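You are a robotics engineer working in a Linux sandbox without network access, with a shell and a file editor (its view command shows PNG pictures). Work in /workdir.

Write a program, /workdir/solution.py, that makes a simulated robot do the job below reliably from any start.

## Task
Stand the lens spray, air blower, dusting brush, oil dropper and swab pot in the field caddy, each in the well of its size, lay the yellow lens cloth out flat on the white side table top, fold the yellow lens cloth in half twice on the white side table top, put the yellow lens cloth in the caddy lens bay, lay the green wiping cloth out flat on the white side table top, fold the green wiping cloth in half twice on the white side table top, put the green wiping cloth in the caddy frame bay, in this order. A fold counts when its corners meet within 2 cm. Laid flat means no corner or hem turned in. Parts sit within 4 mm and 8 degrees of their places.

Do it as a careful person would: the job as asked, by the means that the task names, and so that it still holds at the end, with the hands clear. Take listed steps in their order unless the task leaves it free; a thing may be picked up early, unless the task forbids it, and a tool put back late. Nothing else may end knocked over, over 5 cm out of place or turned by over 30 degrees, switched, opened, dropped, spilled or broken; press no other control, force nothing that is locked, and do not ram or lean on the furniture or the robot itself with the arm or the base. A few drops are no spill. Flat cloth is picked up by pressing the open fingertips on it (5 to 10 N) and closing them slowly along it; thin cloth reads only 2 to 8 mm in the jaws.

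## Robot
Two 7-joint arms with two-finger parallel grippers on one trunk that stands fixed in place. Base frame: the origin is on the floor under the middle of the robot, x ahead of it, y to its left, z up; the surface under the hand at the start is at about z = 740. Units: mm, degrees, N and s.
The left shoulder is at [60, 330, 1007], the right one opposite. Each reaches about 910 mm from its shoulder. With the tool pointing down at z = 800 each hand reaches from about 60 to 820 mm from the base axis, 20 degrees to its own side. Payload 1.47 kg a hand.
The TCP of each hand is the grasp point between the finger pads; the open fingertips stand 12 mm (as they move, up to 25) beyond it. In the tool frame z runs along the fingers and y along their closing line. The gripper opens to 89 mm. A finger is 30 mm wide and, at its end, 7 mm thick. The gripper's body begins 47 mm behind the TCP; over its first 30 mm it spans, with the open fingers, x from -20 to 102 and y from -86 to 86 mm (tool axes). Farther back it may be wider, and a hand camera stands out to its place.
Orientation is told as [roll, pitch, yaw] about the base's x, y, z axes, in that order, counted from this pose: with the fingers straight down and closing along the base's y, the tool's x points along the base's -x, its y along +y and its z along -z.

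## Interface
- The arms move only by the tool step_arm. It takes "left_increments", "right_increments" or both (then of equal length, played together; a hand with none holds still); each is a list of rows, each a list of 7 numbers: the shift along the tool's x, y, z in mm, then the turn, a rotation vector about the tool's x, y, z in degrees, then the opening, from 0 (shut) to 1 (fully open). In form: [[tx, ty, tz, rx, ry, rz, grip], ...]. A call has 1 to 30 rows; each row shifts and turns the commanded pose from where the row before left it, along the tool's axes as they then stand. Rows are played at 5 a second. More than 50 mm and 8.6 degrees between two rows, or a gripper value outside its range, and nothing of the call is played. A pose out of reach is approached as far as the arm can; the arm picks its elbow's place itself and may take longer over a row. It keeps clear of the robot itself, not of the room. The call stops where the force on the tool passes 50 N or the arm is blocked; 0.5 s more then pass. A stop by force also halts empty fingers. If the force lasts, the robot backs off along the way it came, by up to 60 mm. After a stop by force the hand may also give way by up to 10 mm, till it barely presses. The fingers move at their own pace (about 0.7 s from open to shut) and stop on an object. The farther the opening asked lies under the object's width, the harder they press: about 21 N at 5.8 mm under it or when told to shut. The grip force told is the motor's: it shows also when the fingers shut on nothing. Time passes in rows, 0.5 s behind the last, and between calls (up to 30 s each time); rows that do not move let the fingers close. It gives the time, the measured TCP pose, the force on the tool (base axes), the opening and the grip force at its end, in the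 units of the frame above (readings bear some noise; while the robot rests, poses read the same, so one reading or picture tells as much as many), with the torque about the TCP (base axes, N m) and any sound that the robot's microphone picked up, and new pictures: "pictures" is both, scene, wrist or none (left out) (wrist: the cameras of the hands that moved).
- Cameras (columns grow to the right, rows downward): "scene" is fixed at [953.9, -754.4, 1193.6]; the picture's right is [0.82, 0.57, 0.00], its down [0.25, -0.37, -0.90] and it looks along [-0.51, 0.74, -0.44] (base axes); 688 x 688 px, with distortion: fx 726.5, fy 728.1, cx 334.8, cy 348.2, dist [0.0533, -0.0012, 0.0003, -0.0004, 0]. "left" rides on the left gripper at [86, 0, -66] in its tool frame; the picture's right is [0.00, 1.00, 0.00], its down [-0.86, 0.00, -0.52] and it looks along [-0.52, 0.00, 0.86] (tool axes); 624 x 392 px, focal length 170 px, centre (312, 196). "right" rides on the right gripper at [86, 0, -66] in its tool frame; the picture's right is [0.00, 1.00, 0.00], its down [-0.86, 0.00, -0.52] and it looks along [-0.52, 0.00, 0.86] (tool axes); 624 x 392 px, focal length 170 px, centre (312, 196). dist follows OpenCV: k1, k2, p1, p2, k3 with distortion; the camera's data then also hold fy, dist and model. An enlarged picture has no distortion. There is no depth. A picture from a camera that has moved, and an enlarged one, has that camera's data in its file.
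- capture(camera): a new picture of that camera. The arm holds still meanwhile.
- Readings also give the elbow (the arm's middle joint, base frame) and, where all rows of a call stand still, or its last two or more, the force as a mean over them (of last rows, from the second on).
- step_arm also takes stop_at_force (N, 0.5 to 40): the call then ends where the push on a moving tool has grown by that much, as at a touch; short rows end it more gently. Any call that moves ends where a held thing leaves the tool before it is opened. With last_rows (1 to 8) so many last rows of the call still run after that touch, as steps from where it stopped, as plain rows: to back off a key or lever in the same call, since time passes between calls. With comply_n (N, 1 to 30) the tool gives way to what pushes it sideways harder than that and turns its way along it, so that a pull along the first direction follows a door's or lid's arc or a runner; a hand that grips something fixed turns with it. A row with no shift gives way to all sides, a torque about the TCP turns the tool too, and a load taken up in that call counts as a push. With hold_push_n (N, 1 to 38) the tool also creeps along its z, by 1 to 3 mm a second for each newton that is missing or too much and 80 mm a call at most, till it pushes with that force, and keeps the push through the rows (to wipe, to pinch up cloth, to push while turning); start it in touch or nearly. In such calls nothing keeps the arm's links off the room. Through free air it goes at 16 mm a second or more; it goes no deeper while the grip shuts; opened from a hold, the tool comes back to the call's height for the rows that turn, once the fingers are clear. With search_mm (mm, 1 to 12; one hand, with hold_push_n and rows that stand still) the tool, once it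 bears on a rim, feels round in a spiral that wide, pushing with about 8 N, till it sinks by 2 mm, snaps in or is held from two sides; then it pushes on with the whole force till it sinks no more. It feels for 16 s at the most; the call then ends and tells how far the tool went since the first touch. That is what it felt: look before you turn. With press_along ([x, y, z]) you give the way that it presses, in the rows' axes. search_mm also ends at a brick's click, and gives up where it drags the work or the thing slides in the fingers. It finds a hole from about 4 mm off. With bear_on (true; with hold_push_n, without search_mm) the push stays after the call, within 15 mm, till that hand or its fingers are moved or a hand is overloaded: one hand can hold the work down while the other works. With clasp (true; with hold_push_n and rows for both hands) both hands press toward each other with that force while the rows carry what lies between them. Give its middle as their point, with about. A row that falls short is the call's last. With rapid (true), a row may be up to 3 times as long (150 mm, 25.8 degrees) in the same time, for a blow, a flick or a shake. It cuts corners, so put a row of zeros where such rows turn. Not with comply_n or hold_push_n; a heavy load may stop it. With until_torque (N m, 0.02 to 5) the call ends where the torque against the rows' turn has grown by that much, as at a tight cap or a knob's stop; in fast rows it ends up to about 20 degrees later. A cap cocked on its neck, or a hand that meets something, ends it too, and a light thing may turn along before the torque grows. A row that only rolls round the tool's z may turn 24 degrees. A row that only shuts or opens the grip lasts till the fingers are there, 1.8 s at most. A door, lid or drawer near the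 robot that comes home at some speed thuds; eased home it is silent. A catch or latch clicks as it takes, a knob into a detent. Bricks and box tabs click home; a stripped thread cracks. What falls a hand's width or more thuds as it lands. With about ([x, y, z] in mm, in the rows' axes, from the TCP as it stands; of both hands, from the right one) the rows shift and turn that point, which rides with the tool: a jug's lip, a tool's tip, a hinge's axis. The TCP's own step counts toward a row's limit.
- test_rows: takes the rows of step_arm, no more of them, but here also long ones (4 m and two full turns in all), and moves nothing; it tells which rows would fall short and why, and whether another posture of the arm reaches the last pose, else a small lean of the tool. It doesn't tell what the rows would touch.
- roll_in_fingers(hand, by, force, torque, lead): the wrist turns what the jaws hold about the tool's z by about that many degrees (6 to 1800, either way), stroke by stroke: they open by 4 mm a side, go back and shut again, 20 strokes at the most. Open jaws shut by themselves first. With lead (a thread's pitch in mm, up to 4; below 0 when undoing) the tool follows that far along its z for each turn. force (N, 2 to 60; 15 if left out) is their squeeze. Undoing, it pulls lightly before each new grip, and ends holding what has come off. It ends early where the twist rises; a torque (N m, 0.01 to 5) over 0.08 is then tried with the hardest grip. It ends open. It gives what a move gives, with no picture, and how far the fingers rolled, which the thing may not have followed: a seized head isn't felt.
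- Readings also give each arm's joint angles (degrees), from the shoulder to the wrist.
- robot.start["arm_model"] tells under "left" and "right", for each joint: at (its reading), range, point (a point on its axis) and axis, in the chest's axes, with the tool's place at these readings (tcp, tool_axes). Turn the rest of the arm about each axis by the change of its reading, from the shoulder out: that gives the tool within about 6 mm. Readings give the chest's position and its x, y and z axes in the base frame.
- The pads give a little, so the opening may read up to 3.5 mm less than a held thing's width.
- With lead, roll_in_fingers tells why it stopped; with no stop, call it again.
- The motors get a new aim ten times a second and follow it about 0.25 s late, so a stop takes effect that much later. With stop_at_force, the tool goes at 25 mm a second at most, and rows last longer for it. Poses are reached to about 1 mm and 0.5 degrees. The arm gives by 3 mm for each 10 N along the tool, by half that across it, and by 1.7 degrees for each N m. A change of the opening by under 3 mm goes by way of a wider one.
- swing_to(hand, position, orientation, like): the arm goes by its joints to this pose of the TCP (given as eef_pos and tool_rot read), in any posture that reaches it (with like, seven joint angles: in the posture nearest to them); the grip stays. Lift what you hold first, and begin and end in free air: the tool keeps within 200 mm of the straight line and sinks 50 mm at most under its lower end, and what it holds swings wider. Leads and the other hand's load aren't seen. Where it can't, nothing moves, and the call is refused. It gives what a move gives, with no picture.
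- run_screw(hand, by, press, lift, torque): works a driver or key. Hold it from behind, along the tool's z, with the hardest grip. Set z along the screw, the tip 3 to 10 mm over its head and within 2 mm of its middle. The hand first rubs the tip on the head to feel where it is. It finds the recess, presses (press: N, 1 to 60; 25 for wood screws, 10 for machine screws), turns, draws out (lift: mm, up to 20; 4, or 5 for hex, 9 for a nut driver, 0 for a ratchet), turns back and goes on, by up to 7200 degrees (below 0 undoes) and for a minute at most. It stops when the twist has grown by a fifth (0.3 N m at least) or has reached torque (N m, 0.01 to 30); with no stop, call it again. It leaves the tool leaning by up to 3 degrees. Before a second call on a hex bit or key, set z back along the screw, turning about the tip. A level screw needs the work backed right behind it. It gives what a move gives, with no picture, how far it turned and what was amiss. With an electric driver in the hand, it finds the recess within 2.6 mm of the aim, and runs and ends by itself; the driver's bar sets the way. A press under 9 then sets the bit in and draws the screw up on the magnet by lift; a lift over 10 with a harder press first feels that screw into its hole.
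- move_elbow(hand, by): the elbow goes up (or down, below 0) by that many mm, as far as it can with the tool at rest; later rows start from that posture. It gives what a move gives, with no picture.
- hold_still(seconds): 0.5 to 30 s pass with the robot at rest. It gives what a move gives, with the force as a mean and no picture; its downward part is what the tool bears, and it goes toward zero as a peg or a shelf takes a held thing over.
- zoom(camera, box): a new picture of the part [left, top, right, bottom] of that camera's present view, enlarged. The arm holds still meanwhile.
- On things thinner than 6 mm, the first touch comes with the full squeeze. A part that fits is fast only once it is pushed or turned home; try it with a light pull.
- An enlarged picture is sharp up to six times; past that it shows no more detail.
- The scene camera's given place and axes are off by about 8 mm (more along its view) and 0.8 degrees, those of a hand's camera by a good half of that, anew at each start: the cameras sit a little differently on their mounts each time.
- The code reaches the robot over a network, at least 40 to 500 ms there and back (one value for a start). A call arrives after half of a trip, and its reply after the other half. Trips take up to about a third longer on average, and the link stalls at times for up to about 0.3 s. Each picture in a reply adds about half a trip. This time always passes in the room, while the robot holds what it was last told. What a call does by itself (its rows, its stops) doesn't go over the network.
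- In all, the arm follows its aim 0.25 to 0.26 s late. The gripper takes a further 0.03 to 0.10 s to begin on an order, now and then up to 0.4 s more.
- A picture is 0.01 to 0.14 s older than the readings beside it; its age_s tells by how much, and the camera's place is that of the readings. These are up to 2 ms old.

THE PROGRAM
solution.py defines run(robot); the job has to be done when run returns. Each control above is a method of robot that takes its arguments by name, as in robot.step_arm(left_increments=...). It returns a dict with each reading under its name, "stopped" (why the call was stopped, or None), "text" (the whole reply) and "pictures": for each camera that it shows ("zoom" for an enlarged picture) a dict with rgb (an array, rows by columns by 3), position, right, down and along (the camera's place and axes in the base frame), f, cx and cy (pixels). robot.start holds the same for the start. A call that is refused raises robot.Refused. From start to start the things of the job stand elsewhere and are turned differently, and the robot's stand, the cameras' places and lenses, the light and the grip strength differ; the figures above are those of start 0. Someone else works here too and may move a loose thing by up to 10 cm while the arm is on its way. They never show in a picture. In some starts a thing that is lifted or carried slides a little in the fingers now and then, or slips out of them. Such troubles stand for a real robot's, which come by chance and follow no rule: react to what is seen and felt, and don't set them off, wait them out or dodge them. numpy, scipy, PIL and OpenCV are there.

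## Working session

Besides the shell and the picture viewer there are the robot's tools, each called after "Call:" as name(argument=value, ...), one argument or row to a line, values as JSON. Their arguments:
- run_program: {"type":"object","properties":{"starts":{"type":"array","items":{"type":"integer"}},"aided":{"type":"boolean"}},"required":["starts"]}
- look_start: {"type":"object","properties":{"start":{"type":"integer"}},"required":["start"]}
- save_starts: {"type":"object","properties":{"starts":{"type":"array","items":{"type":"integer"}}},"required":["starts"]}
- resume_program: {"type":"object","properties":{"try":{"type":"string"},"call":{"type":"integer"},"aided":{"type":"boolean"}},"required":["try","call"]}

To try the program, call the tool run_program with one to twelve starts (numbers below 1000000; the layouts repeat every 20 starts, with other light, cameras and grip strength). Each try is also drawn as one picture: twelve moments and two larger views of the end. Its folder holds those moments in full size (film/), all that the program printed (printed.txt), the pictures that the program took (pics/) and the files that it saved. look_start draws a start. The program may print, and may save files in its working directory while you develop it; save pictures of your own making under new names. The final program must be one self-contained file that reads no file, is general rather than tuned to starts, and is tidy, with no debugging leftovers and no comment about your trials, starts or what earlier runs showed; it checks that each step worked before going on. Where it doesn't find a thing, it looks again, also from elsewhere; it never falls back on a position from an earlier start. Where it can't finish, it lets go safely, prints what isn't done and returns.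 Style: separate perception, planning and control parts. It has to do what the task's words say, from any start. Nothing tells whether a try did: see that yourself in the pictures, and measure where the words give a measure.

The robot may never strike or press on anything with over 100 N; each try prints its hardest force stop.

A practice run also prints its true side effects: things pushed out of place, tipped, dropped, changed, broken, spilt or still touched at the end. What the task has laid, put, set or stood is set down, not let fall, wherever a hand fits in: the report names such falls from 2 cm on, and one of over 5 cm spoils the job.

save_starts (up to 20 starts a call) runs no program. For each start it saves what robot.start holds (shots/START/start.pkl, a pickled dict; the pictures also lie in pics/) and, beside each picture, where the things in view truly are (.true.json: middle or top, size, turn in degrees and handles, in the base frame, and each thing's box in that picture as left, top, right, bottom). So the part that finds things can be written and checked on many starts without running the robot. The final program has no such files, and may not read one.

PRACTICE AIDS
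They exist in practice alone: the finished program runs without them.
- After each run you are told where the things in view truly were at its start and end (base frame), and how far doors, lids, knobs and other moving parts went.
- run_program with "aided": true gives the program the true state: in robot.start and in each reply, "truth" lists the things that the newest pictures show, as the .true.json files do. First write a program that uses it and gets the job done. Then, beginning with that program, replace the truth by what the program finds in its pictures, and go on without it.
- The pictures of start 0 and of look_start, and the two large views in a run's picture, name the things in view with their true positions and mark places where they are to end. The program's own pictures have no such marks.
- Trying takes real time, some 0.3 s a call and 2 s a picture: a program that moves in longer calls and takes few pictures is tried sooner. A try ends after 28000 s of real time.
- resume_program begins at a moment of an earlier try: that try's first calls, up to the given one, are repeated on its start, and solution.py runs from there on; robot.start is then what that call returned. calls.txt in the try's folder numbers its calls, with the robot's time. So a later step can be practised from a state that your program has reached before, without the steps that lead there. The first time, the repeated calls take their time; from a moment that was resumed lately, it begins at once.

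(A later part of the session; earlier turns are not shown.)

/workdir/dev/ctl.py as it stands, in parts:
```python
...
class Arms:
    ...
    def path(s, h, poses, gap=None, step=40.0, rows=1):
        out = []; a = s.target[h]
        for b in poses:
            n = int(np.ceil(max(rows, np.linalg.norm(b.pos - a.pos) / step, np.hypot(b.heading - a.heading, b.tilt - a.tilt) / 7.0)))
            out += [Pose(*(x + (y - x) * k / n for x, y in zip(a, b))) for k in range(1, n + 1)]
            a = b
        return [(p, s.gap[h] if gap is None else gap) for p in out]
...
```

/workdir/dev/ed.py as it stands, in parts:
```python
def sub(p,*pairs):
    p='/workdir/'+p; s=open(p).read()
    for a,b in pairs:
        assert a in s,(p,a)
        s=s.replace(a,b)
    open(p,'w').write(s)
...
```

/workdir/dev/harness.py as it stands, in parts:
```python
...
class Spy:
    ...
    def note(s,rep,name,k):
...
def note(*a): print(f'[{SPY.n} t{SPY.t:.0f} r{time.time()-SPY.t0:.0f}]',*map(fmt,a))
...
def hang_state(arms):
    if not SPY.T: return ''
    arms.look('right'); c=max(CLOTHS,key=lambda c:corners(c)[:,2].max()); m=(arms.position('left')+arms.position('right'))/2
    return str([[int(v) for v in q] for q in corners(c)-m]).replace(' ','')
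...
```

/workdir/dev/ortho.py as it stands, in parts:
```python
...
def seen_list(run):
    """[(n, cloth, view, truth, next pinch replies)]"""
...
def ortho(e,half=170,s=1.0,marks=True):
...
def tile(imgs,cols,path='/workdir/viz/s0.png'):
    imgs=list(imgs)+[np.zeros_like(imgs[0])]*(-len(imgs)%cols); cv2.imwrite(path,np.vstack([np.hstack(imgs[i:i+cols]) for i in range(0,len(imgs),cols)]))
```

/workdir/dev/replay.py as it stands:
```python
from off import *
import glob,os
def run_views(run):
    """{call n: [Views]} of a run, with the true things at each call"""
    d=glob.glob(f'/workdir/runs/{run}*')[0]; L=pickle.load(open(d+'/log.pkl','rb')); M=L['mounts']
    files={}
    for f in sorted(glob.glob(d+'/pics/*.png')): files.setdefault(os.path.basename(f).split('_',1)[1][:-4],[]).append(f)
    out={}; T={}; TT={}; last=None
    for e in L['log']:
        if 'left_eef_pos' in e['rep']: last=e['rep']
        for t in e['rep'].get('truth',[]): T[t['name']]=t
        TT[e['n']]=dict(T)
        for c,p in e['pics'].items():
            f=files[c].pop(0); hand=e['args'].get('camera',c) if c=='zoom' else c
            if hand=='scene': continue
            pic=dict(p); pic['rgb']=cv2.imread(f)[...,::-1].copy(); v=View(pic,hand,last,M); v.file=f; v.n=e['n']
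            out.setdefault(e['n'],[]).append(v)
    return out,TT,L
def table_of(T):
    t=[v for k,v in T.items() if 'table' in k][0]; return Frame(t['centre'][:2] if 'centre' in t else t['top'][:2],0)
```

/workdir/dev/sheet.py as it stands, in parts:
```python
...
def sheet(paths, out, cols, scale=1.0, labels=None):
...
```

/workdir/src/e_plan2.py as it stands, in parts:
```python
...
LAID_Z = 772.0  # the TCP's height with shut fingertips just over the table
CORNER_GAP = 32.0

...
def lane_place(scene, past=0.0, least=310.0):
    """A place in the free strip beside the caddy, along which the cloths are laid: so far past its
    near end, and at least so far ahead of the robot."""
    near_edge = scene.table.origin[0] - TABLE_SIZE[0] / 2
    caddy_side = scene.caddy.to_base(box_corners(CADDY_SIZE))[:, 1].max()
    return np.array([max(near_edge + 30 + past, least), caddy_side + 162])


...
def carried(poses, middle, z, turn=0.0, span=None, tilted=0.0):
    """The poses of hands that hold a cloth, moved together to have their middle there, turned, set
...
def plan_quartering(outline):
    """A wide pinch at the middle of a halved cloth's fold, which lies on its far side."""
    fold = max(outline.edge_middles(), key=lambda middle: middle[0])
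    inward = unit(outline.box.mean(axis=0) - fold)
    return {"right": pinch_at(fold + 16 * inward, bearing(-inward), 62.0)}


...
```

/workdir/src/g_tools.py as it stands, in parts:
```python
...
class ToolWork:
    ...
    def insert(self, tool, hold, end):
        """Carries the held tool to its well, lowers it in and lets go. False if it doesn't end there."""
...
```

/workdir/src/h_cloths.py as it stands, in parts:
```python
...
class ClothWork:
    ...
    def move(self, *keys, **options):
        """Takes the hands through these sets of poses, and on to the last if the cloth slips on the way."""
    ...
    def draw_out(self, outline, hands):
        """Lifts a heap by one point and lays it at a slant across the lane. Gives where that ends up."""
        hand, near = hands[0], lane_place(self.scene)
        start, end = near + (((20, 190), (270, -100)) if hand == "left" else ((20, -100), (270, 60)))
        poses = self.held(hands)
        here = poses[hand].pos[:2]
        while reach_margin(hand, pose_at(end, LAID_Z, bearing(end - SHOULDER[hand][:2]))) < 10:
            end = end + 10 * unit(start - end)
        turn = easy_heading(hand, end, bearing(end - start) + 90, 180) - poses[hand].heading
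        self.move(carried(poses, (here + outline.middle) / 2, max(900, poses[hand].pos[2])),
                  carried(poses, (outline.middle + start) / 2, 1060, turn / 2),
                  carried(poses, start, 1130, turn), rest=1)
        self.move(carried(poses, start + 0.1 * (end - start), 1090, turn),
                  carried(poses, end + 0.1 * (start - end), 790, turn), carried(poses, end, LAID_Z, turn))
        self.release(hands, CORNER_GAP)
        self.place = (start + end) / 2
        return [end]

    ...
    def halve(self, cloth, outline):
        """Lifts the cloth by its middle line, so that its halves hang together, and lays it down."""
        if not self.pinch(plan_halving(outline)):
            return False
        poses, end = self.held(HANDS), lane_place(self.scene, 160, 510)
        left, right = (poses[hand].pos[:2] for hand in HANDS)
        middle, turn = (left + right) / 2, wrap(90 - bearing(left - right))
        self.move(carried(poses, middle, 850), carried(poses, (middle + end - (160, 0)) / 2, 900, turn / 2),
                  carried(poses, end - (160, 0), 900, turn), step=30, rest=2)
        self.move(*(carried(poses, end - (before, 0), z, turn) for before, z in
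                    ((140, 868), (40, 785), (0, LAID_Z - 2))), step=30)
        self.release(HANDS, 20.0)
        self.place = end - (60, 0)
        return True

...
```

View /workdir/viz/s0.png

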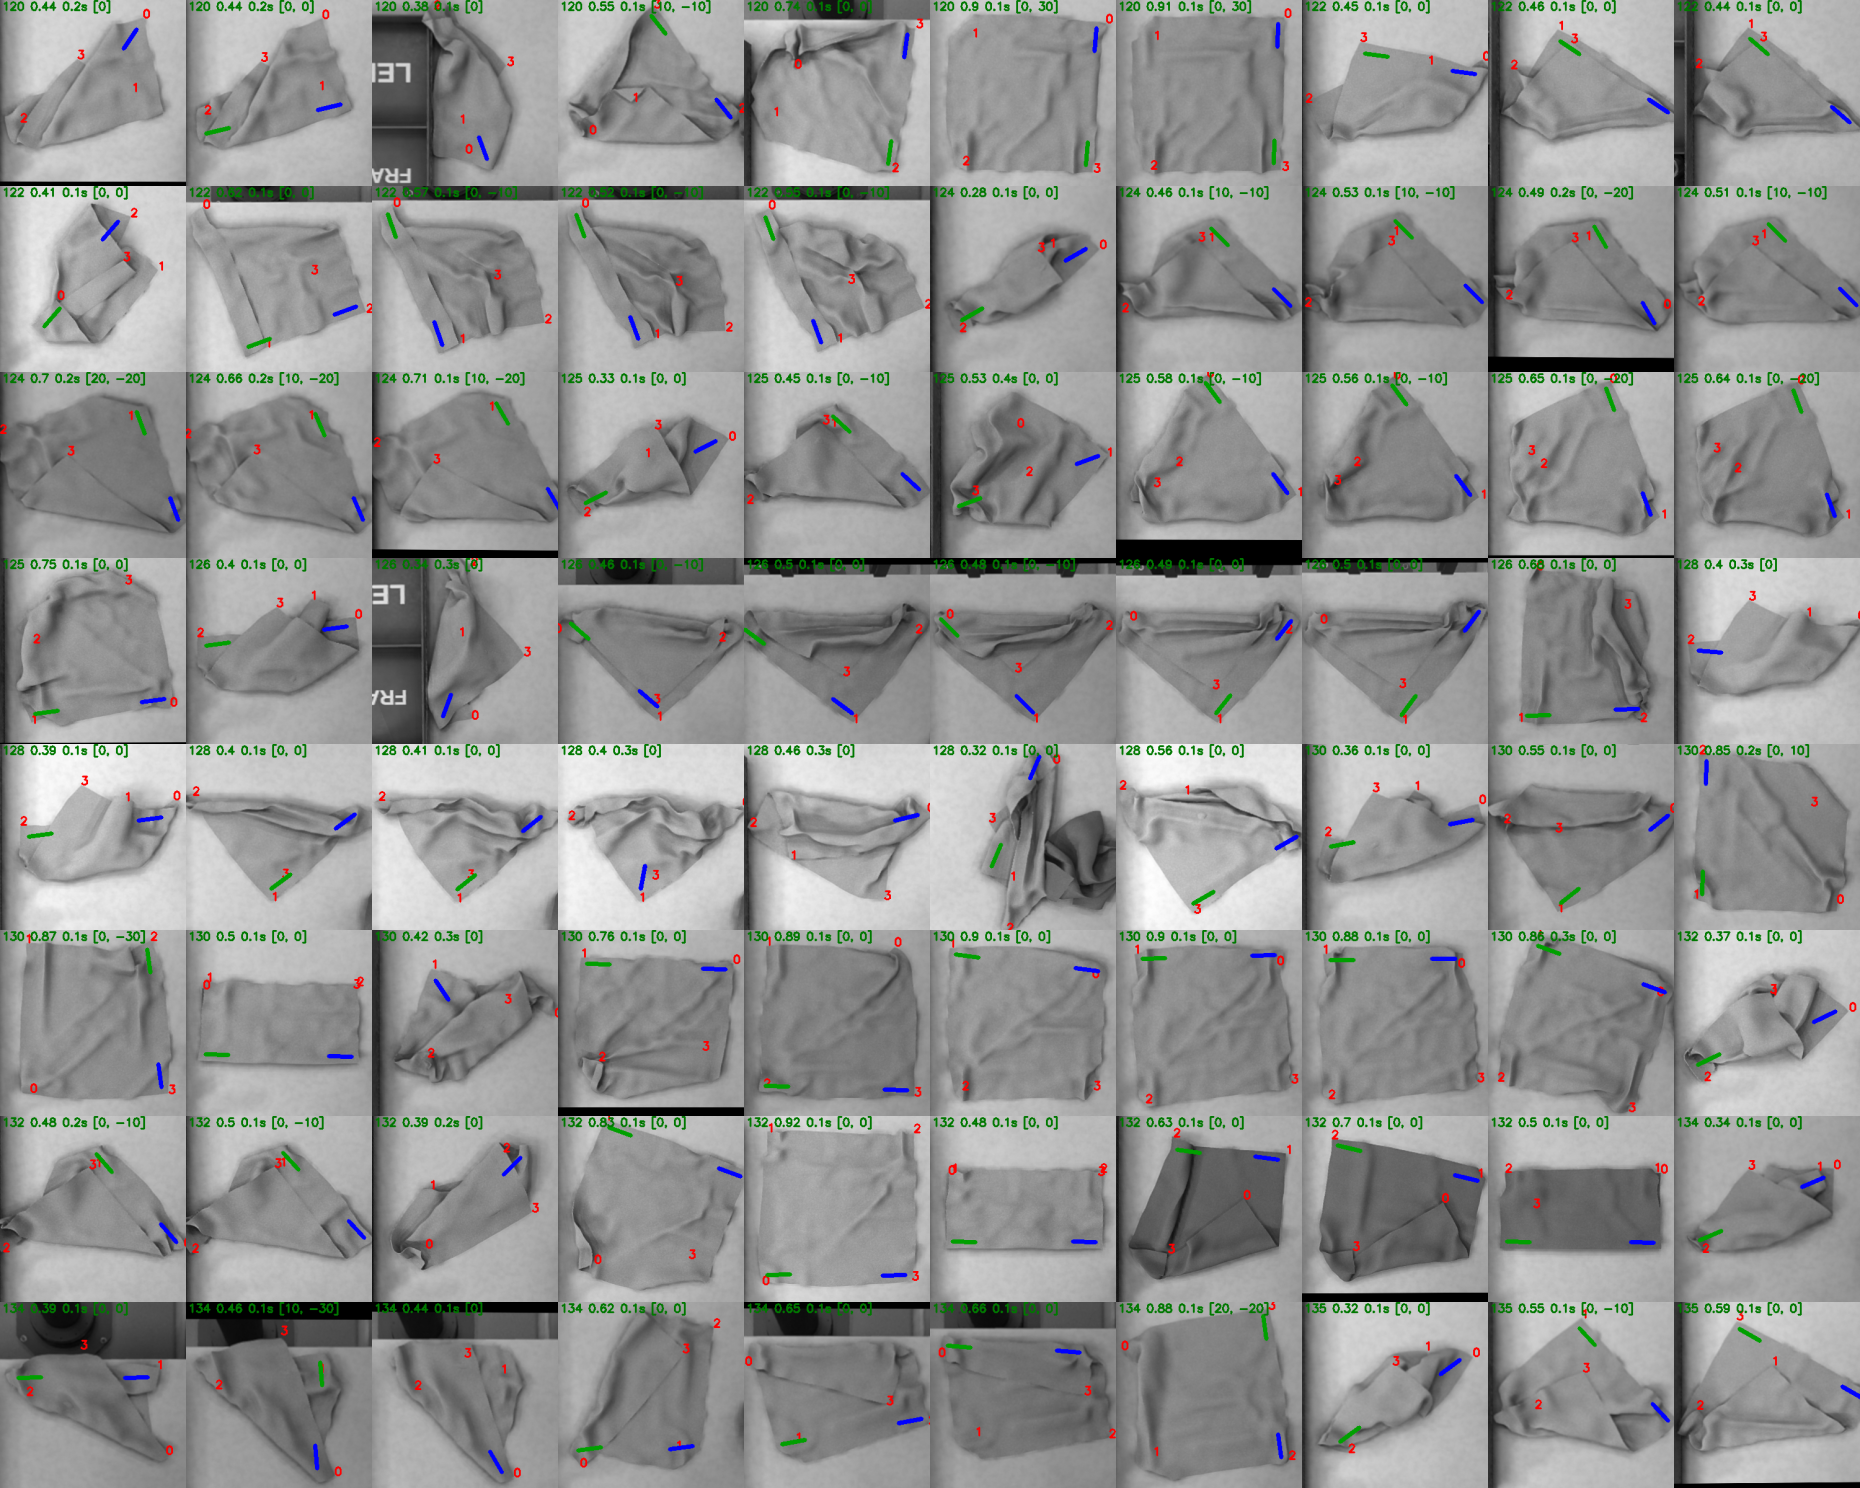

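```bash
cd /workdir; sed -i 's/        return \[end\]/        return [end, end]/' src/h_cloths.py; for r in 130 135 132; do echo $r; sed -n '/STEP halve/,/STEP put/p' runs/048_start$r/printed.txt | grep -E "SEEN|tip|pinched|release|STOP" | cut -c1-230; done; cat > /tmp/v4.py <<'E'
import sys; sys.path.insert(0,'/workdir/dev')
from ortho import *
imgs=[]
for r in sys.argv[1:]:
  for d in sorted(glob.glob(f'/workdir/runs/{r}*')):
    S=seen_list(os.path.basename(d)); N=[int(l[1:].split()[0]) for l in open(d+'/printed.txt') if 'STEP put' in l]
    for i,e in enumerate(S):
        if e['n'] in N: imgs+=[ortho(x,140,1.3) for x in S[i-3:i+1]]
tile(imgs,4)
E
python3 /tmp/v4.py 048
```

```text
130
[179 t355 r664]   pinched ((2.80 [503.2,124.1,766.3]))
[181 t365 r700]   release ((2.90 [484.2,22.2,773.1]))
[186 t374 r719] SEEN yellow 15491 [128.0,137.2] [4.2,23.4,5.6,4.5] open 0.25 top 784.0 [[495,134,741],[480,130,741],[504,154,744],[503,145,741]] SP 34/34
[186 t374 r719]   tip ([505.6,143.6,762.4] 88.01 0.00 0.00) [495.5,140.8,741.8]
[194 t395 r744] SEEN yellow 15387 [128.9,132.6] [5.4,15.1,6.5,4.0] open 0.25 top 783.0 [[494,134,741],[479,129,741],[503,153,746],[501,145,741]] SP 34/34
[194 t395 r744]   tip ([502.9,142.7,765.5] 91.49 0.00 0.00) [494.2,140.2,742.2]
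[199 t412 r770]   pinched ((3.00 [503.3,143.1,764.8]))
[202 t426 r814]   release ((2.40 [389.4,-175.1,775.3]))
[207 t437 r833] SEEN yellow 15037 [131.0,148.0] [13.8,2.2,3.2,14.1] open 0.22 top 805.0 [[386,-165,747],[326,-77,745],[385,-173,766],[385,-172,745]] 
135
[188 t400 r737]   pinched ((3.00 [499.3,127.2,766.2]))
[190 t410 r769]   release ((2.80 [485.1,19.4,771.2]))
[195 t418 r779] SEEN yellow 16052 [127.7,143.6] [2.8,4.3,16.6,18.8] open 0.26 top 769.0 [[541,156,741],[497,154,741],[504,164,744],[502,159,742]] SP 44/44
[195 t418 r779]   tip ([516.5,153.8,762.4] 84.52 0.00 0.00) [511.0,158.2,742.0]
[203 t441 r805] SEEN yellow 15630 [127.6,131.8] [1.5,2.8,14.1,7.0] open 0.25 top 767.0 [[538,152,741],[513,153,743],[521,160,752],[518,156,750]] SP 25/25
[203 t441 r805]   tip ([525.4,150.4,765.5] 79.24 0.00 0.00) [522.5,155.2,746.5]
[208 t457 r831]   pinched ((2.40 [525.7,149.2,764.8]))
[211 t471 r873]   release ((2.40 [389.5,-176.3,774.4]))
[216 t478 r886] SEEN yellow 15155 [132.7,165.1] [19.5,4.6,27.1,11.7] open 0.21 top 813.0 [[384,-168,747],[323,-78,746],[394,-182,759],[388,-178,752]] 
132
[176 t352 r649]   pinched ((3.70 [498.2,77.3,766.1]))
[178 t362 r686]   release ((3.90 [484.4,-30.5,771.5]))
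[183 t370 r698] SEEN yellow 16200 [129.0,135.5] [3.3,12.6,6.7,8.2] open 0.26 top 774.0 [[508,103,741],[512,90,741],[496,102,751],[507,100,742]] SP 20/22
[183 t370 r698]   tip ([501.2,92.9,762.4] 90.54 0.00 0.00) [505.8,98.8,743.8]
[191 t391 r729] SEEN yellow 15898 [128.2,130.7] [5.4,6.1,6.5,1.5] open 0.26 top 762.0 [[511,100,741],[510,91,741],[508,100,752],[512,97,742]] SP 9/14
[191 t391 r729]   tip ([507.9,90.6,765.5] 86.60 0.00 0.00) [510.2,97.0,744.0]
[196 t413 r766]   pinched ((4.70 [508.0,91.2,764.8]))
[199 t426 r815]   release ((2.90 [440.6,-226.5,775.7]))
[203 t432 r826] SEEN yellow 15323 [134.1,134.2] [5.5,1.8,2.5,3.1] open 0.23 top 772.0 [[438,-228,752],[433,-222,746],[439,-235,758],[437,-227,756]] SP 14/19
[261 t576 r1080]   pinched ((4.40 [499.5,75.8,766.8]))
[263 t586 r1106]   release ((4.90 [485.4,-29.8,770.6]))
[268 t594 r1116] SEEN green 17849 [134.8,147.2] [7.7,6.3,8.5,13.7] open 0.29 top 761.0 [[513,112,741],[497,101,741],[514,104,741],[526,105,741]] SP 29/29
[268 t594 r1116]   tip ([505.6,101.0,762.4] 89.51 0.00 0.00) [512.5,105.5,741.0]
[276 t616 r1138] SEEN green 17051 [131.3,138.8] [2.5,3.4,9.3,5.6] open 0.27 top 759.0 [[515,109,742],[505,102,749],[513,102,741],[522,101,741]] SP 17/19
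[276 t616 r1138]   tip ([508.3,98.2,765.5] 89.41 0.00 0.00) [513.8,103.5,743.2]
[281 t632 r1159]   pinched ((3.20 [508.6,96.7,764.8]))
[284 t645 r1202]   release ((2.80 [606.1,-225.6,775.5]))
[288 t651 r1214] SEEN green 16818 [136.3,137.9] [9.8,0.0,7.5,3.8] open 0.25 top 774.0 [[606,-234,752],[608,-227,763],[599,-225,748],[593,-226,747]] SP 15/22
```

View /workdir/viz/s0.png

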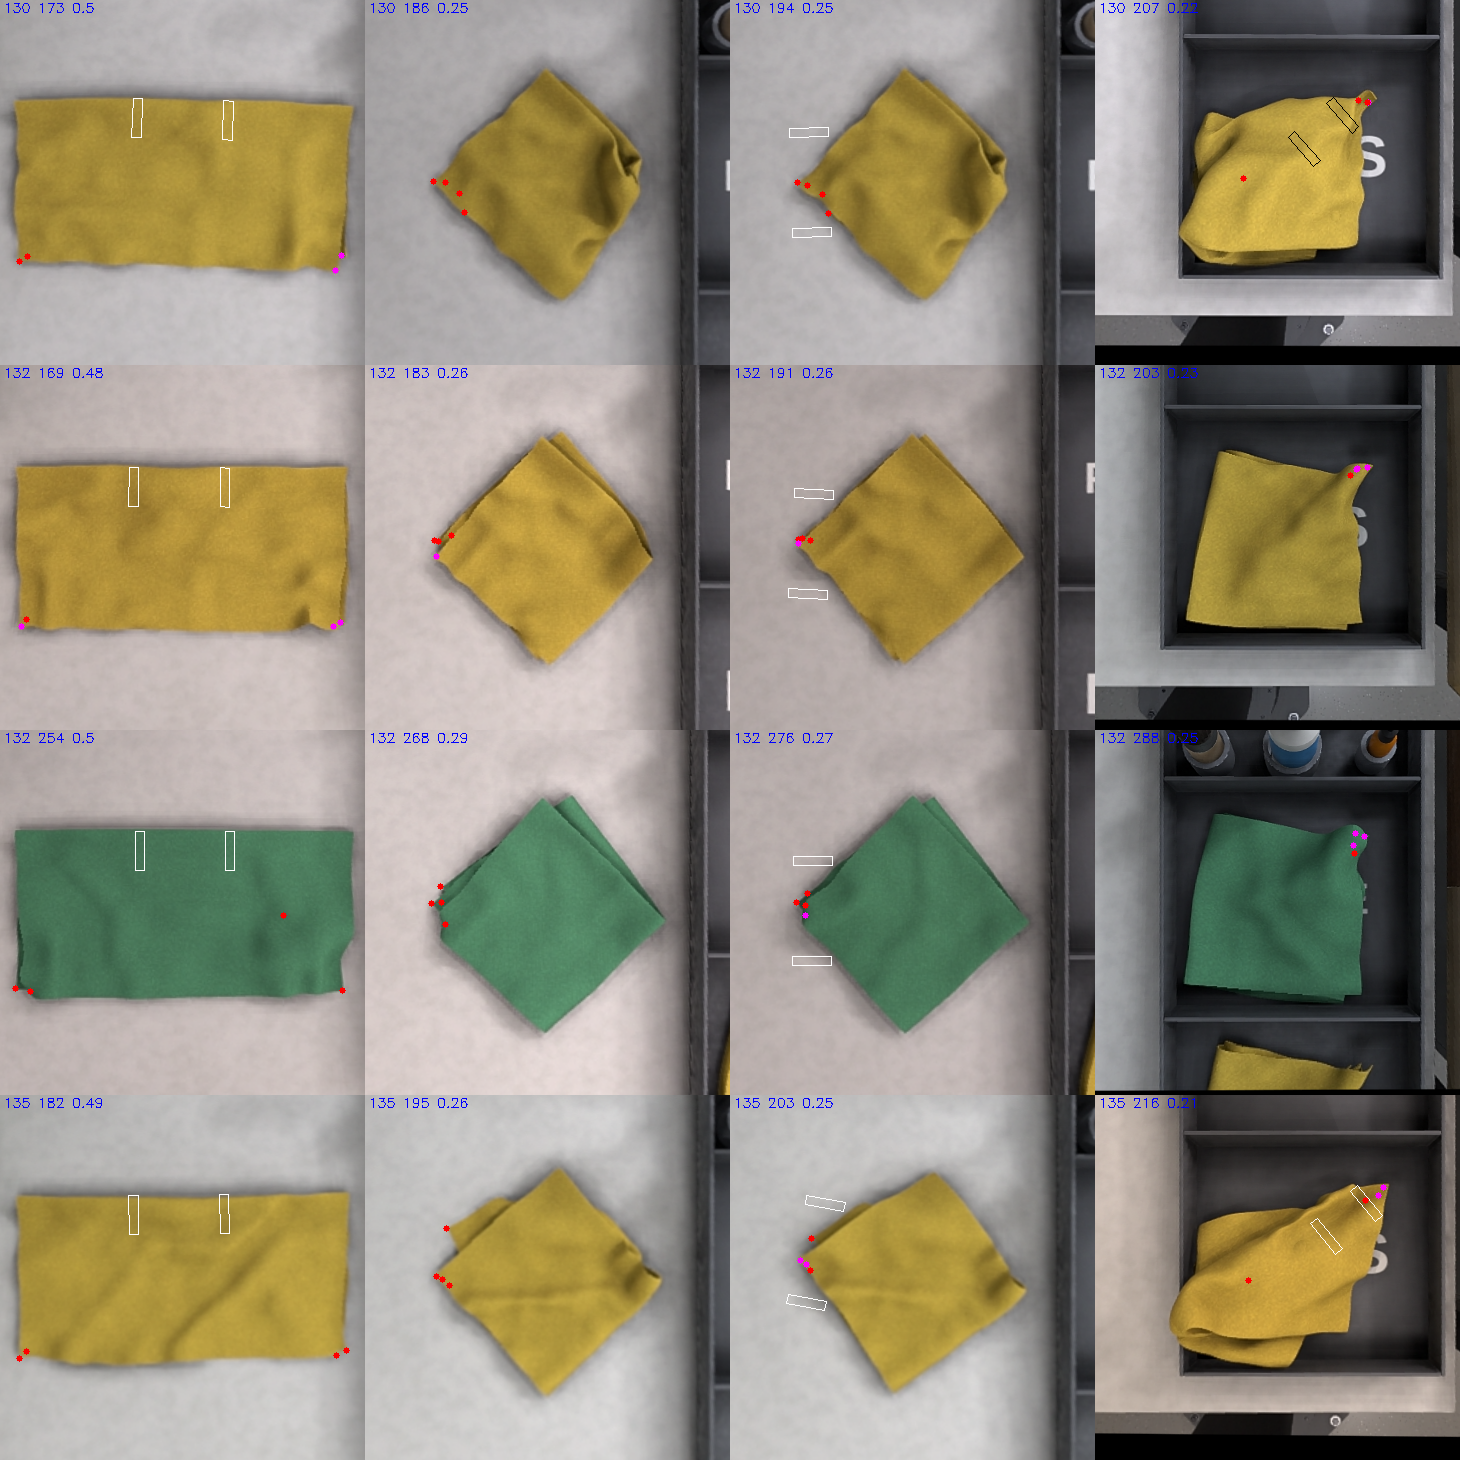

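```bash
cd /workdir; python3 - <<'E'
import sys; sys.path.insert(0,'/workdir/dev')
from ed import *
sub('src/h_cloths.py',("lane_place(self.scene, 160, 510)","lane_place(self.scene, 190, 545)"),
("""        self.move(carried(poses, middle, 850), carried(poses, (middle + end - (160, 0)) / 2, 900, turn / 2),
                  carried(poses, end - (160, 0), 900, turn), step=30, rest=2)
""","""        self.move(carried(poses, middle, 850), carried(poses, (middle + end - (250, 0)) / 2, 905, turn / 2),
                  carried(poses, end - (250, 0), 905, turn), step=30, rest=2)
        note('  hangs', hang_state(self.arms))
"""),
("((140, 868), (40, 785), (0, LAID_Z - 2))","((250, 890), (150, 862), (40, 785), (0, LAID_Z - 2))"))
sub('src/e_plan2.py',("fold + 16 * inward","fold + FOLD_INSET * inward"),("CORNER_GAP = 32.0","CORNER_GAP, FOLD_INSET = 32.0, 16.0"))
E
cat /tmp/t6.py; sed -n 1,200p dev/fake.py | head -70; grep -v '^\s*$' runs/048_start121/printed.txt | grep -n -i brush | head -5;  grep -v '^\s*$' runs/048_start121/printed.txt | sed -n 14,75p | cut -c1-200
```

```text
import sys; sys.path.insert(0,'/workdir/dev')
from fake import *
verbose=len(sys.argv)>1
for n in ([int(a) for a in sys.argv[1:]] or (0,1,4,5,6,8,10,14,18)):
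    R=Fake(n); lib.note=(lambda *a:print(R.n,*a)) if verbose else lambda *a:None
    if verbose:
        rep=R.rep
        def rp(*a):
            r=rep(*a); print(R.n,'R',np.round(R.p['right'][0]),np.round(R.q['right']),' L',np.round(R.p['left'][0]),np.round(r['left_elbow'][1])); return r
        R.rep=rp
    T=truth0(n); arms=Arms(R); lo=Lookout(arms); sc=lo.scene; tb=np.array(T['white side table top']['top'][:2]); sc.table=Frame(tb,0); sc.caddy=Frame(tb+(-22,-275),0); sc.seated=set(TOOLS)
    side={h:np.sign(arms.pose[h].heading) for h in HANDS}
    arms.go("left", pose_at((500,280), 1020, 150*side['left'])); arms.lean_elbow("left",42); R.maxy=0; lo.visit(left=pose_at((460,270),980,0),right=pose_at((440,-110),980,0))
    near=lane_place(sc); w=ClothWork(arms,lo)
    for c,h in zip(CLOTHS,((-143,215),(5,224))):
        sc.heaps[c]=Block(Frame(tb+h,0),0,0,0)
        seq=[poly(tb+h+np.array([[-80,20],[0,60],[70,30],[60,-50],[-20,-50]])),poly(near+np.array([[30,170],[190,110],[275,-105],[70,-30]])),
             poly(near+np.array([[55,125],[260,125],[300,80],[300,-80],[260,-125],[55,-125]])),poly(near+(115,0)+box_corners(253)),poly(lane_place(sc,160,510)-(60,0)+box_corners((126,253))),
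             *[poly(lane_place(sc,100,485)+(15,-60)+box_corners(128)@turned(55).T)]*2,poly(sc.caddy.to_base(c.bay)+box_corners(124))]
        def look(cloth,place):
            by=sc.caddy.to_local(place)[1]<91; hand,other=HANDS[::-1] if by else HANDS; lo.visit(None,'none',**{hand:viewing_pose(place,290 if by else 370,0,10),other:PARK[other]}); return seq.pop(0)
        lo.cloth_outline=look; w.stow(c)
    print(n,tb,"lean",round(R.ml),'calls',R.n,'max elbow y',round(R.maxy),"j6",round(R.j6),len(R.warn),R.warn[:1],R.warn[-1:])
from off import *
import lib
lib.truth=lambda *a:0; lib.truth_tilt=lambda *a:0; lib.true_state=lambda *a:''; lib.corners=lambda *a:np.zeros((4,3)); lib.spreads=lambda *a:0
class Fake:
    class Refused(Exception): pass
    def __init__(s,n):
        s.start=pickle.load(open(f'/workdir/shots/{n}/start.pkl','rb')); s.M={h:ArmModel(s.start,h) for h in HANDS}
        s.q={h:np.array(s.start[h+'_joint angles'],float) for h in HANDS}; s.p={h:read_pose(s.start,h) for h in HANDS}; s.gap={h:89. for h in HANDS}; s.n=0; s.maxy=0; s.warn=[]
    def rep(s,stopped=None):
        s.n+=1; r=dict(stopped=stopped,pictures={},text='')
        for h in HANDS:
            r.update({h+'_eef_pos':s.p[h][0].copy(),h+'_tool_rot':Rotation.from_matrix(s.p[h][1]@TOOL_AT_ZERO).as_euler('xyz',degrees=True),h+'_finger_gap':max(s.gap[h],1.5),h+'_force':[0,0,0],h+'_joint angles':s.q[h].copy(),h+'_elbow':s.M[h].links(s.q[h])[0][3]})
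        return r
    def step_arm(s,left_increments=(),right_increments=(),**k):
        if left_increments and right_increments: assert len(left_increments)==len(right_increments)
        for i in range(max(len(left_increments),len(right_increments))):
            assert i<30
            for h,rows in (('left',left_increments),('right',right_increments)):
                if rows:
                    r=np.array(rows[i]); assert length(r[:3])<=50 and length(r[3:6])<=8.6 and 0<=r[6]<=1
                    p,R=s.p[h]; s.p[h]=(p+R@r[:3],R@Rotation.from_rotvec(r[3:6],degrees=True).as_matrix()); s.gap[h]=r[6]*89
                    for f in (.3,.5,1,1): s.q[h]=s.q[h]+f*s.M[h].step_to(s.q[h],*s.p[h])[0]
                    P,_,t,_=s.M[h].links(s.q[h]); lo,hi=np.transpose(s.M[h].joints['range'])
                    if length(t-s.p[h][0])>3 or (s.q[h]<lo).any() or (s.q[h]>hi).any(): s.warn.append((s.n,h,np.round(s.p[h][0]),np.round(s.q[h])))
                    if h=='right': s.ml=min(getattr(s,'ml',99),s.M[h].lean(s.q[h])); s.j6=min(getattr(s,'j6',99),s.q[h][5])
                    if h=='left': s.maxy=max(s.maxy,P[3,1])
            if k.get('stop_at_force')==2 and length(s.p['left'][0]-s.p['right'][0])>228: return s.rep('force')
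        return s.rep()
    def swing_to(s,hand,position,orientation,like):
        q=np.array(like,float)
        for _ in range(60):
            st,idle=s.M[hand].step_to(q,*s.p[hand]); q=q+.5*st+.3*idle*(idle@(np.array(like)-q))
        for _ in range(5): q=q+s.M[hand].step_to(q,*s.p[hand])[0]
        s.q[hand]=q; return s.rep()
    def move_elbow(s,hand,by):
        M=s.M[hand]; z=M.links(s.q[hand])[0][3,2]+by; c=[M.with_lean(s.q[hand],g) for g in range(15,75,5)]
        s.q[hand]=min(c,key=lambda q:abs(M.links(q)[0][3,2]-z)); return s.rep()
def poly(pts):
    pts=np.array(pts,float); o=pts.min(0)-20; c=np.round(pts-o).astype(np.int32)[:,::-1]; m=np.zeros((500,500),np.uint8); cv2.fillPoly(m,[c],1)
    return Outline(cv2.findContours(m,cv2.RETR_EXTERNAL,cv2.CHAIN_APPROX_NONE)[0][0],m.shape,o)
6:[9 t26 r56] dusting brush [-0.6,0.3] 0.27
35:[49 t113 r161] dusting brush right ([441.0,86.9,799.0] 47.58 30.00 0.00) room 23.38 hover [-0.2,0.6,0.0] 0.52
39:[58 t133 r188] dusting brush [-7.8,-7.4] 0.10
46:[85 t205 r294] dusting brush [-11.3,-9.1] 0.09
54:[116 t283 r399] dusting brush [-28.8,-22.9] 0.12
[18 t56 r89]   caddy [0.3,-0.3] 0.08 0.70
[19 t59 r93]   high -0.10 [0.0,0.0] [0.5,-0.8] 31.20
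[22 t63 r97]   caddy [-0.3,0.0] 0.08 0.71
[23 t63 r98]   seated 0.57 [767.0,-177.0,793.0] 0
[25 t67 r102] air blower right ([449.9,15.2,802.0] 41.52 30.00 0.00) room 24.36 hover [0.1,1.0,0.0] 0.71
[29 t75 r108]   closed 42.50 [-0.3,0.4,-0.1] [0.2,1.0,-0.1]
[31 t80 r115]   caddy [0.3,-0.3] 0.29 0.48
[32 t83 r118]   high 24.00 [0.0,0.0] [0.5,0.2] 42.50
[33 t84 r121]   high 24.30 [1.2,0.7] [-0.8,0.3] 42.50
[34 t86 r124]   high 22.90 [-0.0,-1.4] [-0.4,-0.2] 42.50
[35 t88 r127]   high 22.90 [-1.2,0.7] [0.4,-0.6] 42.50
[36 t90 r130]   high 24.10 [1.2,0.7] [-0.2,-0.7] 42.50
[37 t92 r132]   high 24.10 [-0.0,-1.4] [0.5,1.6] 42.50
[38 t94 r135]   high 23.00 [-1.2,0.7] [0.4,-0.4] 42.50
[39 t96 r138]   high 24.80 [1.6,2.3] [-0.8,0.4] 42.50
[40 t98 r140]   high 24.90 [0.1,-2.8] [0.6,-0.8] 42.50
[41 t100 r143]   high 25.30 [-1.7,2.2] [-0.1,-0.1] 42.50
[42 t102 r146]   high 24.30 [2.7,-0.8] [-0.3,1.3] 42.50
[43 t105 r149]   high -0.40 [-2.6,-1.0] [0.8,0.1] 42.50
[46 t108 r155]   caddy [-0.0,0.3] 0.01 0.52
[47 t108 r156]   seated 0.61 [830.0,-134.0,803.0] 0
[49 t113 r161] dusting brush right ([441.0,86.9,799.0] 47.58 30.00 0.00) room 23.38 hover [-0.2,0.6,0.0] 0.52
[53 t120 r168]   closed 24.00 [0.7,-0.2,0.1] [0.3,0.4,0.2]
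  [54] STOP: stopped in row 19 (right hand): the held thing left the tool; the commanded pose is now the measured one
[54 t124 r174]   lost 0.10 [750.3,-115.0,847.5]
[58 t133 r188] dusting brush [-7.8,-7.4] 0.10
[58 t133 r203]   search (([627.0,251.2,754.7] 0.16) ([820.6,-291.7,772.3] 0.19) ([399.4,-286.0,818.1] 0.16) ([810.4,-260.7,791.8] 0.17)) [629.0,251.0,753.0]
[65 t160 r234]   close [820.7,-298.9,736.3] [-59.8,21.1,-77.3] 0.10 [629.0,251.0,753.0] 88
[71 t172 r250]   close [823.5,-274.5,788.1] [-73.9,-21.9,-63.8] 0.00 [629.0,251.0,753.0] 88
[79 t190 r274]   close [627.7,251.8,752.7] [82.2,56.8,5.1] 0.12 [629.0,251.0,753.0] 88
[79 t190 r274] oil dropper [-0.7,0.7] 0.60
[79 t190 r274] swab pot [-0.6,0.4] 0.59
[85 t205 r294] dusting brush [-11.3,-9.1] 0.09
[85 t205 r310]   search (([626.1,251.8,753.8] 0.17) ([549.2,-274.1,813.7] 0.11) ([638.5,-297.4,801.1] 0.20) ([551.1,-283.8,803.5] 0.16)) [629.0,251.0,753.0]
[92 t233 r341]   close [594.8,-308.4,774.2] [-74.2,-21.7,-63.4] 0.10 [629.0,251.0,753.0] 88
[93 t240 r346]   untwist [22.3,-50.8,-12.6,155.2,-15.0,60.8,18.7]
[104 t254 r366]   close [589.2,227.6,745.3] [-87.4,-48.6,-2.0] 0.10 [629.0,251.0,753.0] 88
[114 t273 r386]   close [537.7,-284.2,838.8] [-100.0,0.1,-0.1] 0.03 [629.0,251.0,753.0] 88
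[114 t273 r387] oil dropper [-0.7,0.4] 0.55
[114 t273 r387] swab pot [-0.9,0.1] 0.50
[116 t283 r399] dusting brush [-28.8,-22.9] 0.12
[116 t283 r414]   search (([626.5,252.2,753.8] 0.16) ([842.3,-302.4,776.0] 0.26) ([607.2,-274.0,784.1] 0.15) ([585.9,-309.6,767.2] 0.18)) [629.0,251.0,753.0]
[123 t310 r444]   close [838.8,-310.0,817.2] [-19.8,-8.6,97.6] 0.17 [629.0,251.0,753.0] 88
[123 t310 r444] oil dropper [-0.4,0.2] 0.62
[123 t310 r445] swab pot [-1.2,-0.2] 0.57
[123 t310 r446]   shift dusting brush ((right ([818.7,-318.7,873.6] 23.45 40 0.00) 29.00 47.00) (right ([684.7,33.5,844.7] 75.71 27.53 0.00) 29.00 45.00))
[125 t319 r450] dusting brush right ([818.7,-318.7,873.6] 23.45 40 0.00) room 16.26 hover [205.3,-564.6,64.2] 0.15
[128 t326 r457] dusting brush [-9.8,-9.9] 0.10
[128 t326 r473]   search (([626.6,250.9,754.4] 0.16) ([811.1,-288.9,752.1] 0.03) ([481.2,-286.3,805.9] 0.11) ([523.0,-300.5,787.4] 0.09)) [629.0,251.0,753.0]
[129 t346 r484]   untwist [-12.8,-50.5,16.3,154.0,14.5,60.8,-6.3]
[137 t356 r499]   close [627.7,251.8,752.3] [82.5,56.5,1.6] 0.11 [629.0,251.0,753.0] 88
[147 t375 r518]   close [428.8,-300.8,801.8] [-50.8,23.1,83.0] 0.11 [629.0,251.0,753.0] 88
[153 t387 r530]   close [506.7,-312.2,779.0] [87.5,-1.9,48.3] 0.11 [629.0,251.0,753.0] 88
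[153 t387 r531] oil dropper [-0.5,0.5] 0.61
[153 t387 r531] swab pot [-0.6,0.3] 0.59
[158 t401 r542] dusting brush [-27.0,-25.6] 0.08
[158 t401 r558]   search (([626.2,252.8,753.1] 0.16) ([541.6,-277.6,806.9] 0.17) ([594.9,-290.6,815.9] 0.17) ([553.1,-301.8,787.5] 0.15)) [629.0,251.0,753.0]
[165 t429 r581]   close [544.2,-287.3,832.0] [-67.8,21.1,70.4] 0.05 [629.0,251.0,753.0] 88
[171 t441 r594]   close [578.3,-300.3,801.3] [-58.2,21.4,78.4] 0.11 [629.0,251.0,753.0] 88
[182 t460 r612]   close [592.1,227.9,748.8] [-75.4,-37.5,-53.9] 0.10 [629.0,251.0,753.0] 88
[182 t460 r612] oil dropper [-0.8,0.7] 0.55
[182 t460 r612] swab pot [-0.9,0.3] 0.50
```

```bash
cd /workdir; sed -i 's/\[0\]\[0\],m.shape,o)/[0][0],np.full(m.shape,100,np.float32),o)/; s/lib.spreads=lambda \*a:0/lib.spreads=lambda *a:0; lib.hang_state=lambda *a:0/' dev/fake.py; sed -i 's/lane_place(sc,160,510)/lane_place(sc,190,545)/' /tmp/t6.py; python3 /tmp/t6.py; sed -n '/^def likeness/,$p' src/c_things.py | head -150; grep -n "TOOLS =" -A22 src/a_common.py; python3 - <<'E'
import sys,glob; sys.path.insert(0,'/workdir/dev')
from replay import *
from sheet import sheet
V,TT,L=run_views('048_start121'); sheet([v.file for n in V if 72<=n<=79 for v in V[n]][:3],'/workdir/viz/s0.png',3,1.)
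E
```

```text
0 [610.  98.] lean -7 calls 162 max elbow y 247 j6 23 0 [] []
1 [660.  98.] lean -8 calls 157 max elbow y 244 j6 23 0 [] []
4 [560. 198.] lean -16 calls 166 max elbow y 257 j6 30 0 [] []
5 [560.  98.] lean -9 calls 164 max elbow y 247 j6 23 0 [] []
6 [560. 148.] lean -15 calls 161 max elbow y 247 j6 27 0 [] []
8 [510.  99.] lean -16 calls 163 max elbow y 246 j6 23 0 [] []
10 [510. 148.] lean -15 calls 164 max elbow y 247 j6 26 0 [] []
14 [610. 148.] lean -13 calls 162 max elbow y 250 j6 27 0 [] []
18 [610.  99.] lean -11 calls 161 max elbow y 246 j6 23 0 [] []
def likeness(views, tool, stance, quality):
    """The quality of a fit, weighed by how well the colours agree."""
    return quality * paint_match(views, tool, stance.foot[None, None], stance.axis).item()


def table_grid(table, z):
    return at_height(table.to_base(plane_grid(-TABLE_SIZE / 2, TABLE_SIZE / 2, 4.0, 0.0)[..., :2]), z)


def peaks(values, points, least, apart, count):
    """The points with the highest values, some way apart."""
    values, found = values.copy(), []
    while values.max() > least and len(found) < count:
        found.append(points.reshape(-1, 3)[values.argmax()])
        values[length(points - found[-1]) < apart] = 0.0
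    return found


def find_standing(views, tool, table):
    """Where a tool stands upright on the table, and its likeness."""
    feet = table_grid(table, TABLE_Z)
    match = cv2.GaussianBlur(paint_match(views, tool, feet), (0, 0), tool.width / 16)
    fits = [fit_tool(views, tool, standing(foot), 14.0) for foot in peaks(match, feet, 0.15, 24, 4)]
    return max(((stance, likeness(views, tool, stance, quality)) for stance, quality in fits),
               key=lambda fit: fit[1], default=(None, 0.0))


def main_band(tool):
    """The colour by which a tool is known, and the height of that colour's middle."""
    lows = (0.0, *(high for high, _ in tool.paint))
    return next((colour, (low + high) / 2) for low, (high, colour) in zip(lows, tool.paint)
                if colour != "white")


def colour_spots(views, tool, table):
    """The places over the table where the views agree on the tool's colour."""
    points = np.vstack([table_grid(table, TABLE_Z + z) for z in range(6, 76, 6)])
    votes, weights = 0.0, 1e-3
    for view in views:
        weight = view.sample(view.free, points) * np.minimum(300 / length(points - view.place), 1.0)
        votes = votes + weight * view.sample(view.paint(main_band(tool)[0]), points)
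        weights = weights + weight
    share = (votes / np.maximum(weights, 1.5)).reshape(12, -1, points.shape[1])
    radius = tool.width / 2
    inner, outer = (ndimage.gaussian_filter(share, np.array([1 / 6, 1 / 4, 1 / 4]) * radius * size)
                    for size in (0.5, 2.0))
    return peaks((inner - outer).reshape(points.shape[:2]), points, 0.15, 30, 4)


def fit_fallen(views, tool, spot):
    """The stance, in any direction, of a tool whose colour lies at that spot, and its likeness."""
    shifts = np.array(list(itertools.product((-6.0, 0.0, 6.0), repeat=3)))
    guesses = []
    for rise in (-90, -40, -15, 0, 15, 40, 65, 90):
        for turn in np.linspace(0, 360, max(int(24 * toward(rise)[0]), 1), False):
            axis = np.r_[toward(turn) * toward(rise)[0], toward(rise)[1]]
            foot = spot - main_band(tool)[1] * axis
            scores = sum(view.edge_support(points + shifts[:, None], tangents, 2.5) for view in views
                         for points, tangents in [tool_edges(tool, Stance(foot, axis), view.place)])
            scores *= 0.3 + paint_match(views, tool, (foot + shifts)[None], axis)[0]
            guesses.append((scores.max(), Stance(foot + shifts[scores.argmax()], axis)))
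    guesses.sort(key=lambda guess: -guess[0])
    fits = [fit_tool(views, tool, stance, 7.0, free=True) for _, stance in guesses[:4]]
    stance, quality = max(fits, key=lambda fit: fit[1] + likeness(views, tool, *fit))
    return stance, likeness(views, tool, stance, quality)
44:TOOLS = (
45-    Tool("lens spray", ((0, 16), (67, 16), (75, 9.5), (85, 9.5), (85.1, 6.5), (99, 6.5)),
46-         ((28, "white"), (58, "sky"), (99, "white")), (128.0, 0.0), 17.0, (62.0, 8.0), 32.0, 45.0),
47-    Tool("air blower", ((0, 19), (28, 19), (44, 22), (56, 22), (70, 17), (78, 6), (118, 2)),
48-         ((78, "red"), (118, "dark")), (192.0, 43.0), 20.0, (62.0, 8.0), 44.0, 48.0),
49-    Tool("dusting brush", ((0, 12), (58, 12), (82, 14.5), (88, 10), (90, 4)),
50-         ((46, "tan"), (58, "white"), (90, "dark")), (128.0, 60.0), 13.0, (59.0, 14.0), 24.0, 40.0),
51-    Tool("oil dropper", ((0, 8), (42, 8), (45, 5), (54, 5), (54.1, 2.5), (64, 1.6)),
52-         ((45, "orange"), (64, "dark")), (128.0, -60.0), 9.0, (58.0, 3.0), 16.0, 34.0),
53-    Tool("swab pot", ((0, 24), (68, 24), (68.1, 25), (80, 25)),
54-         ((68, "blue"), (80, "white")), (192.0, -43.0), 25.0, (75.0, 5.0), 50.0, 45.0),
55-)
56-
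57-# bay: its middle in the caddy.
58-Cloth = namedtuple("Cloth", "name colour bay")
59-CLOTHS = (Cloth("yellow lens cloth", "yellow", (-144.0, 0.0)),
60-          Cloth("green wiping cloth", "green", (21.0, 0.0)))
61-CLOTH_SIDE = 253.0
62-
63-# A hand's pose: the TCP, the bearing of its camera side, the fingers' lean toward that side, and
64-# their lean to the left of it.
65-Pose = namedtuple("Pose", "pos heading tilt roll", defaults=(0.0,))
66-
```

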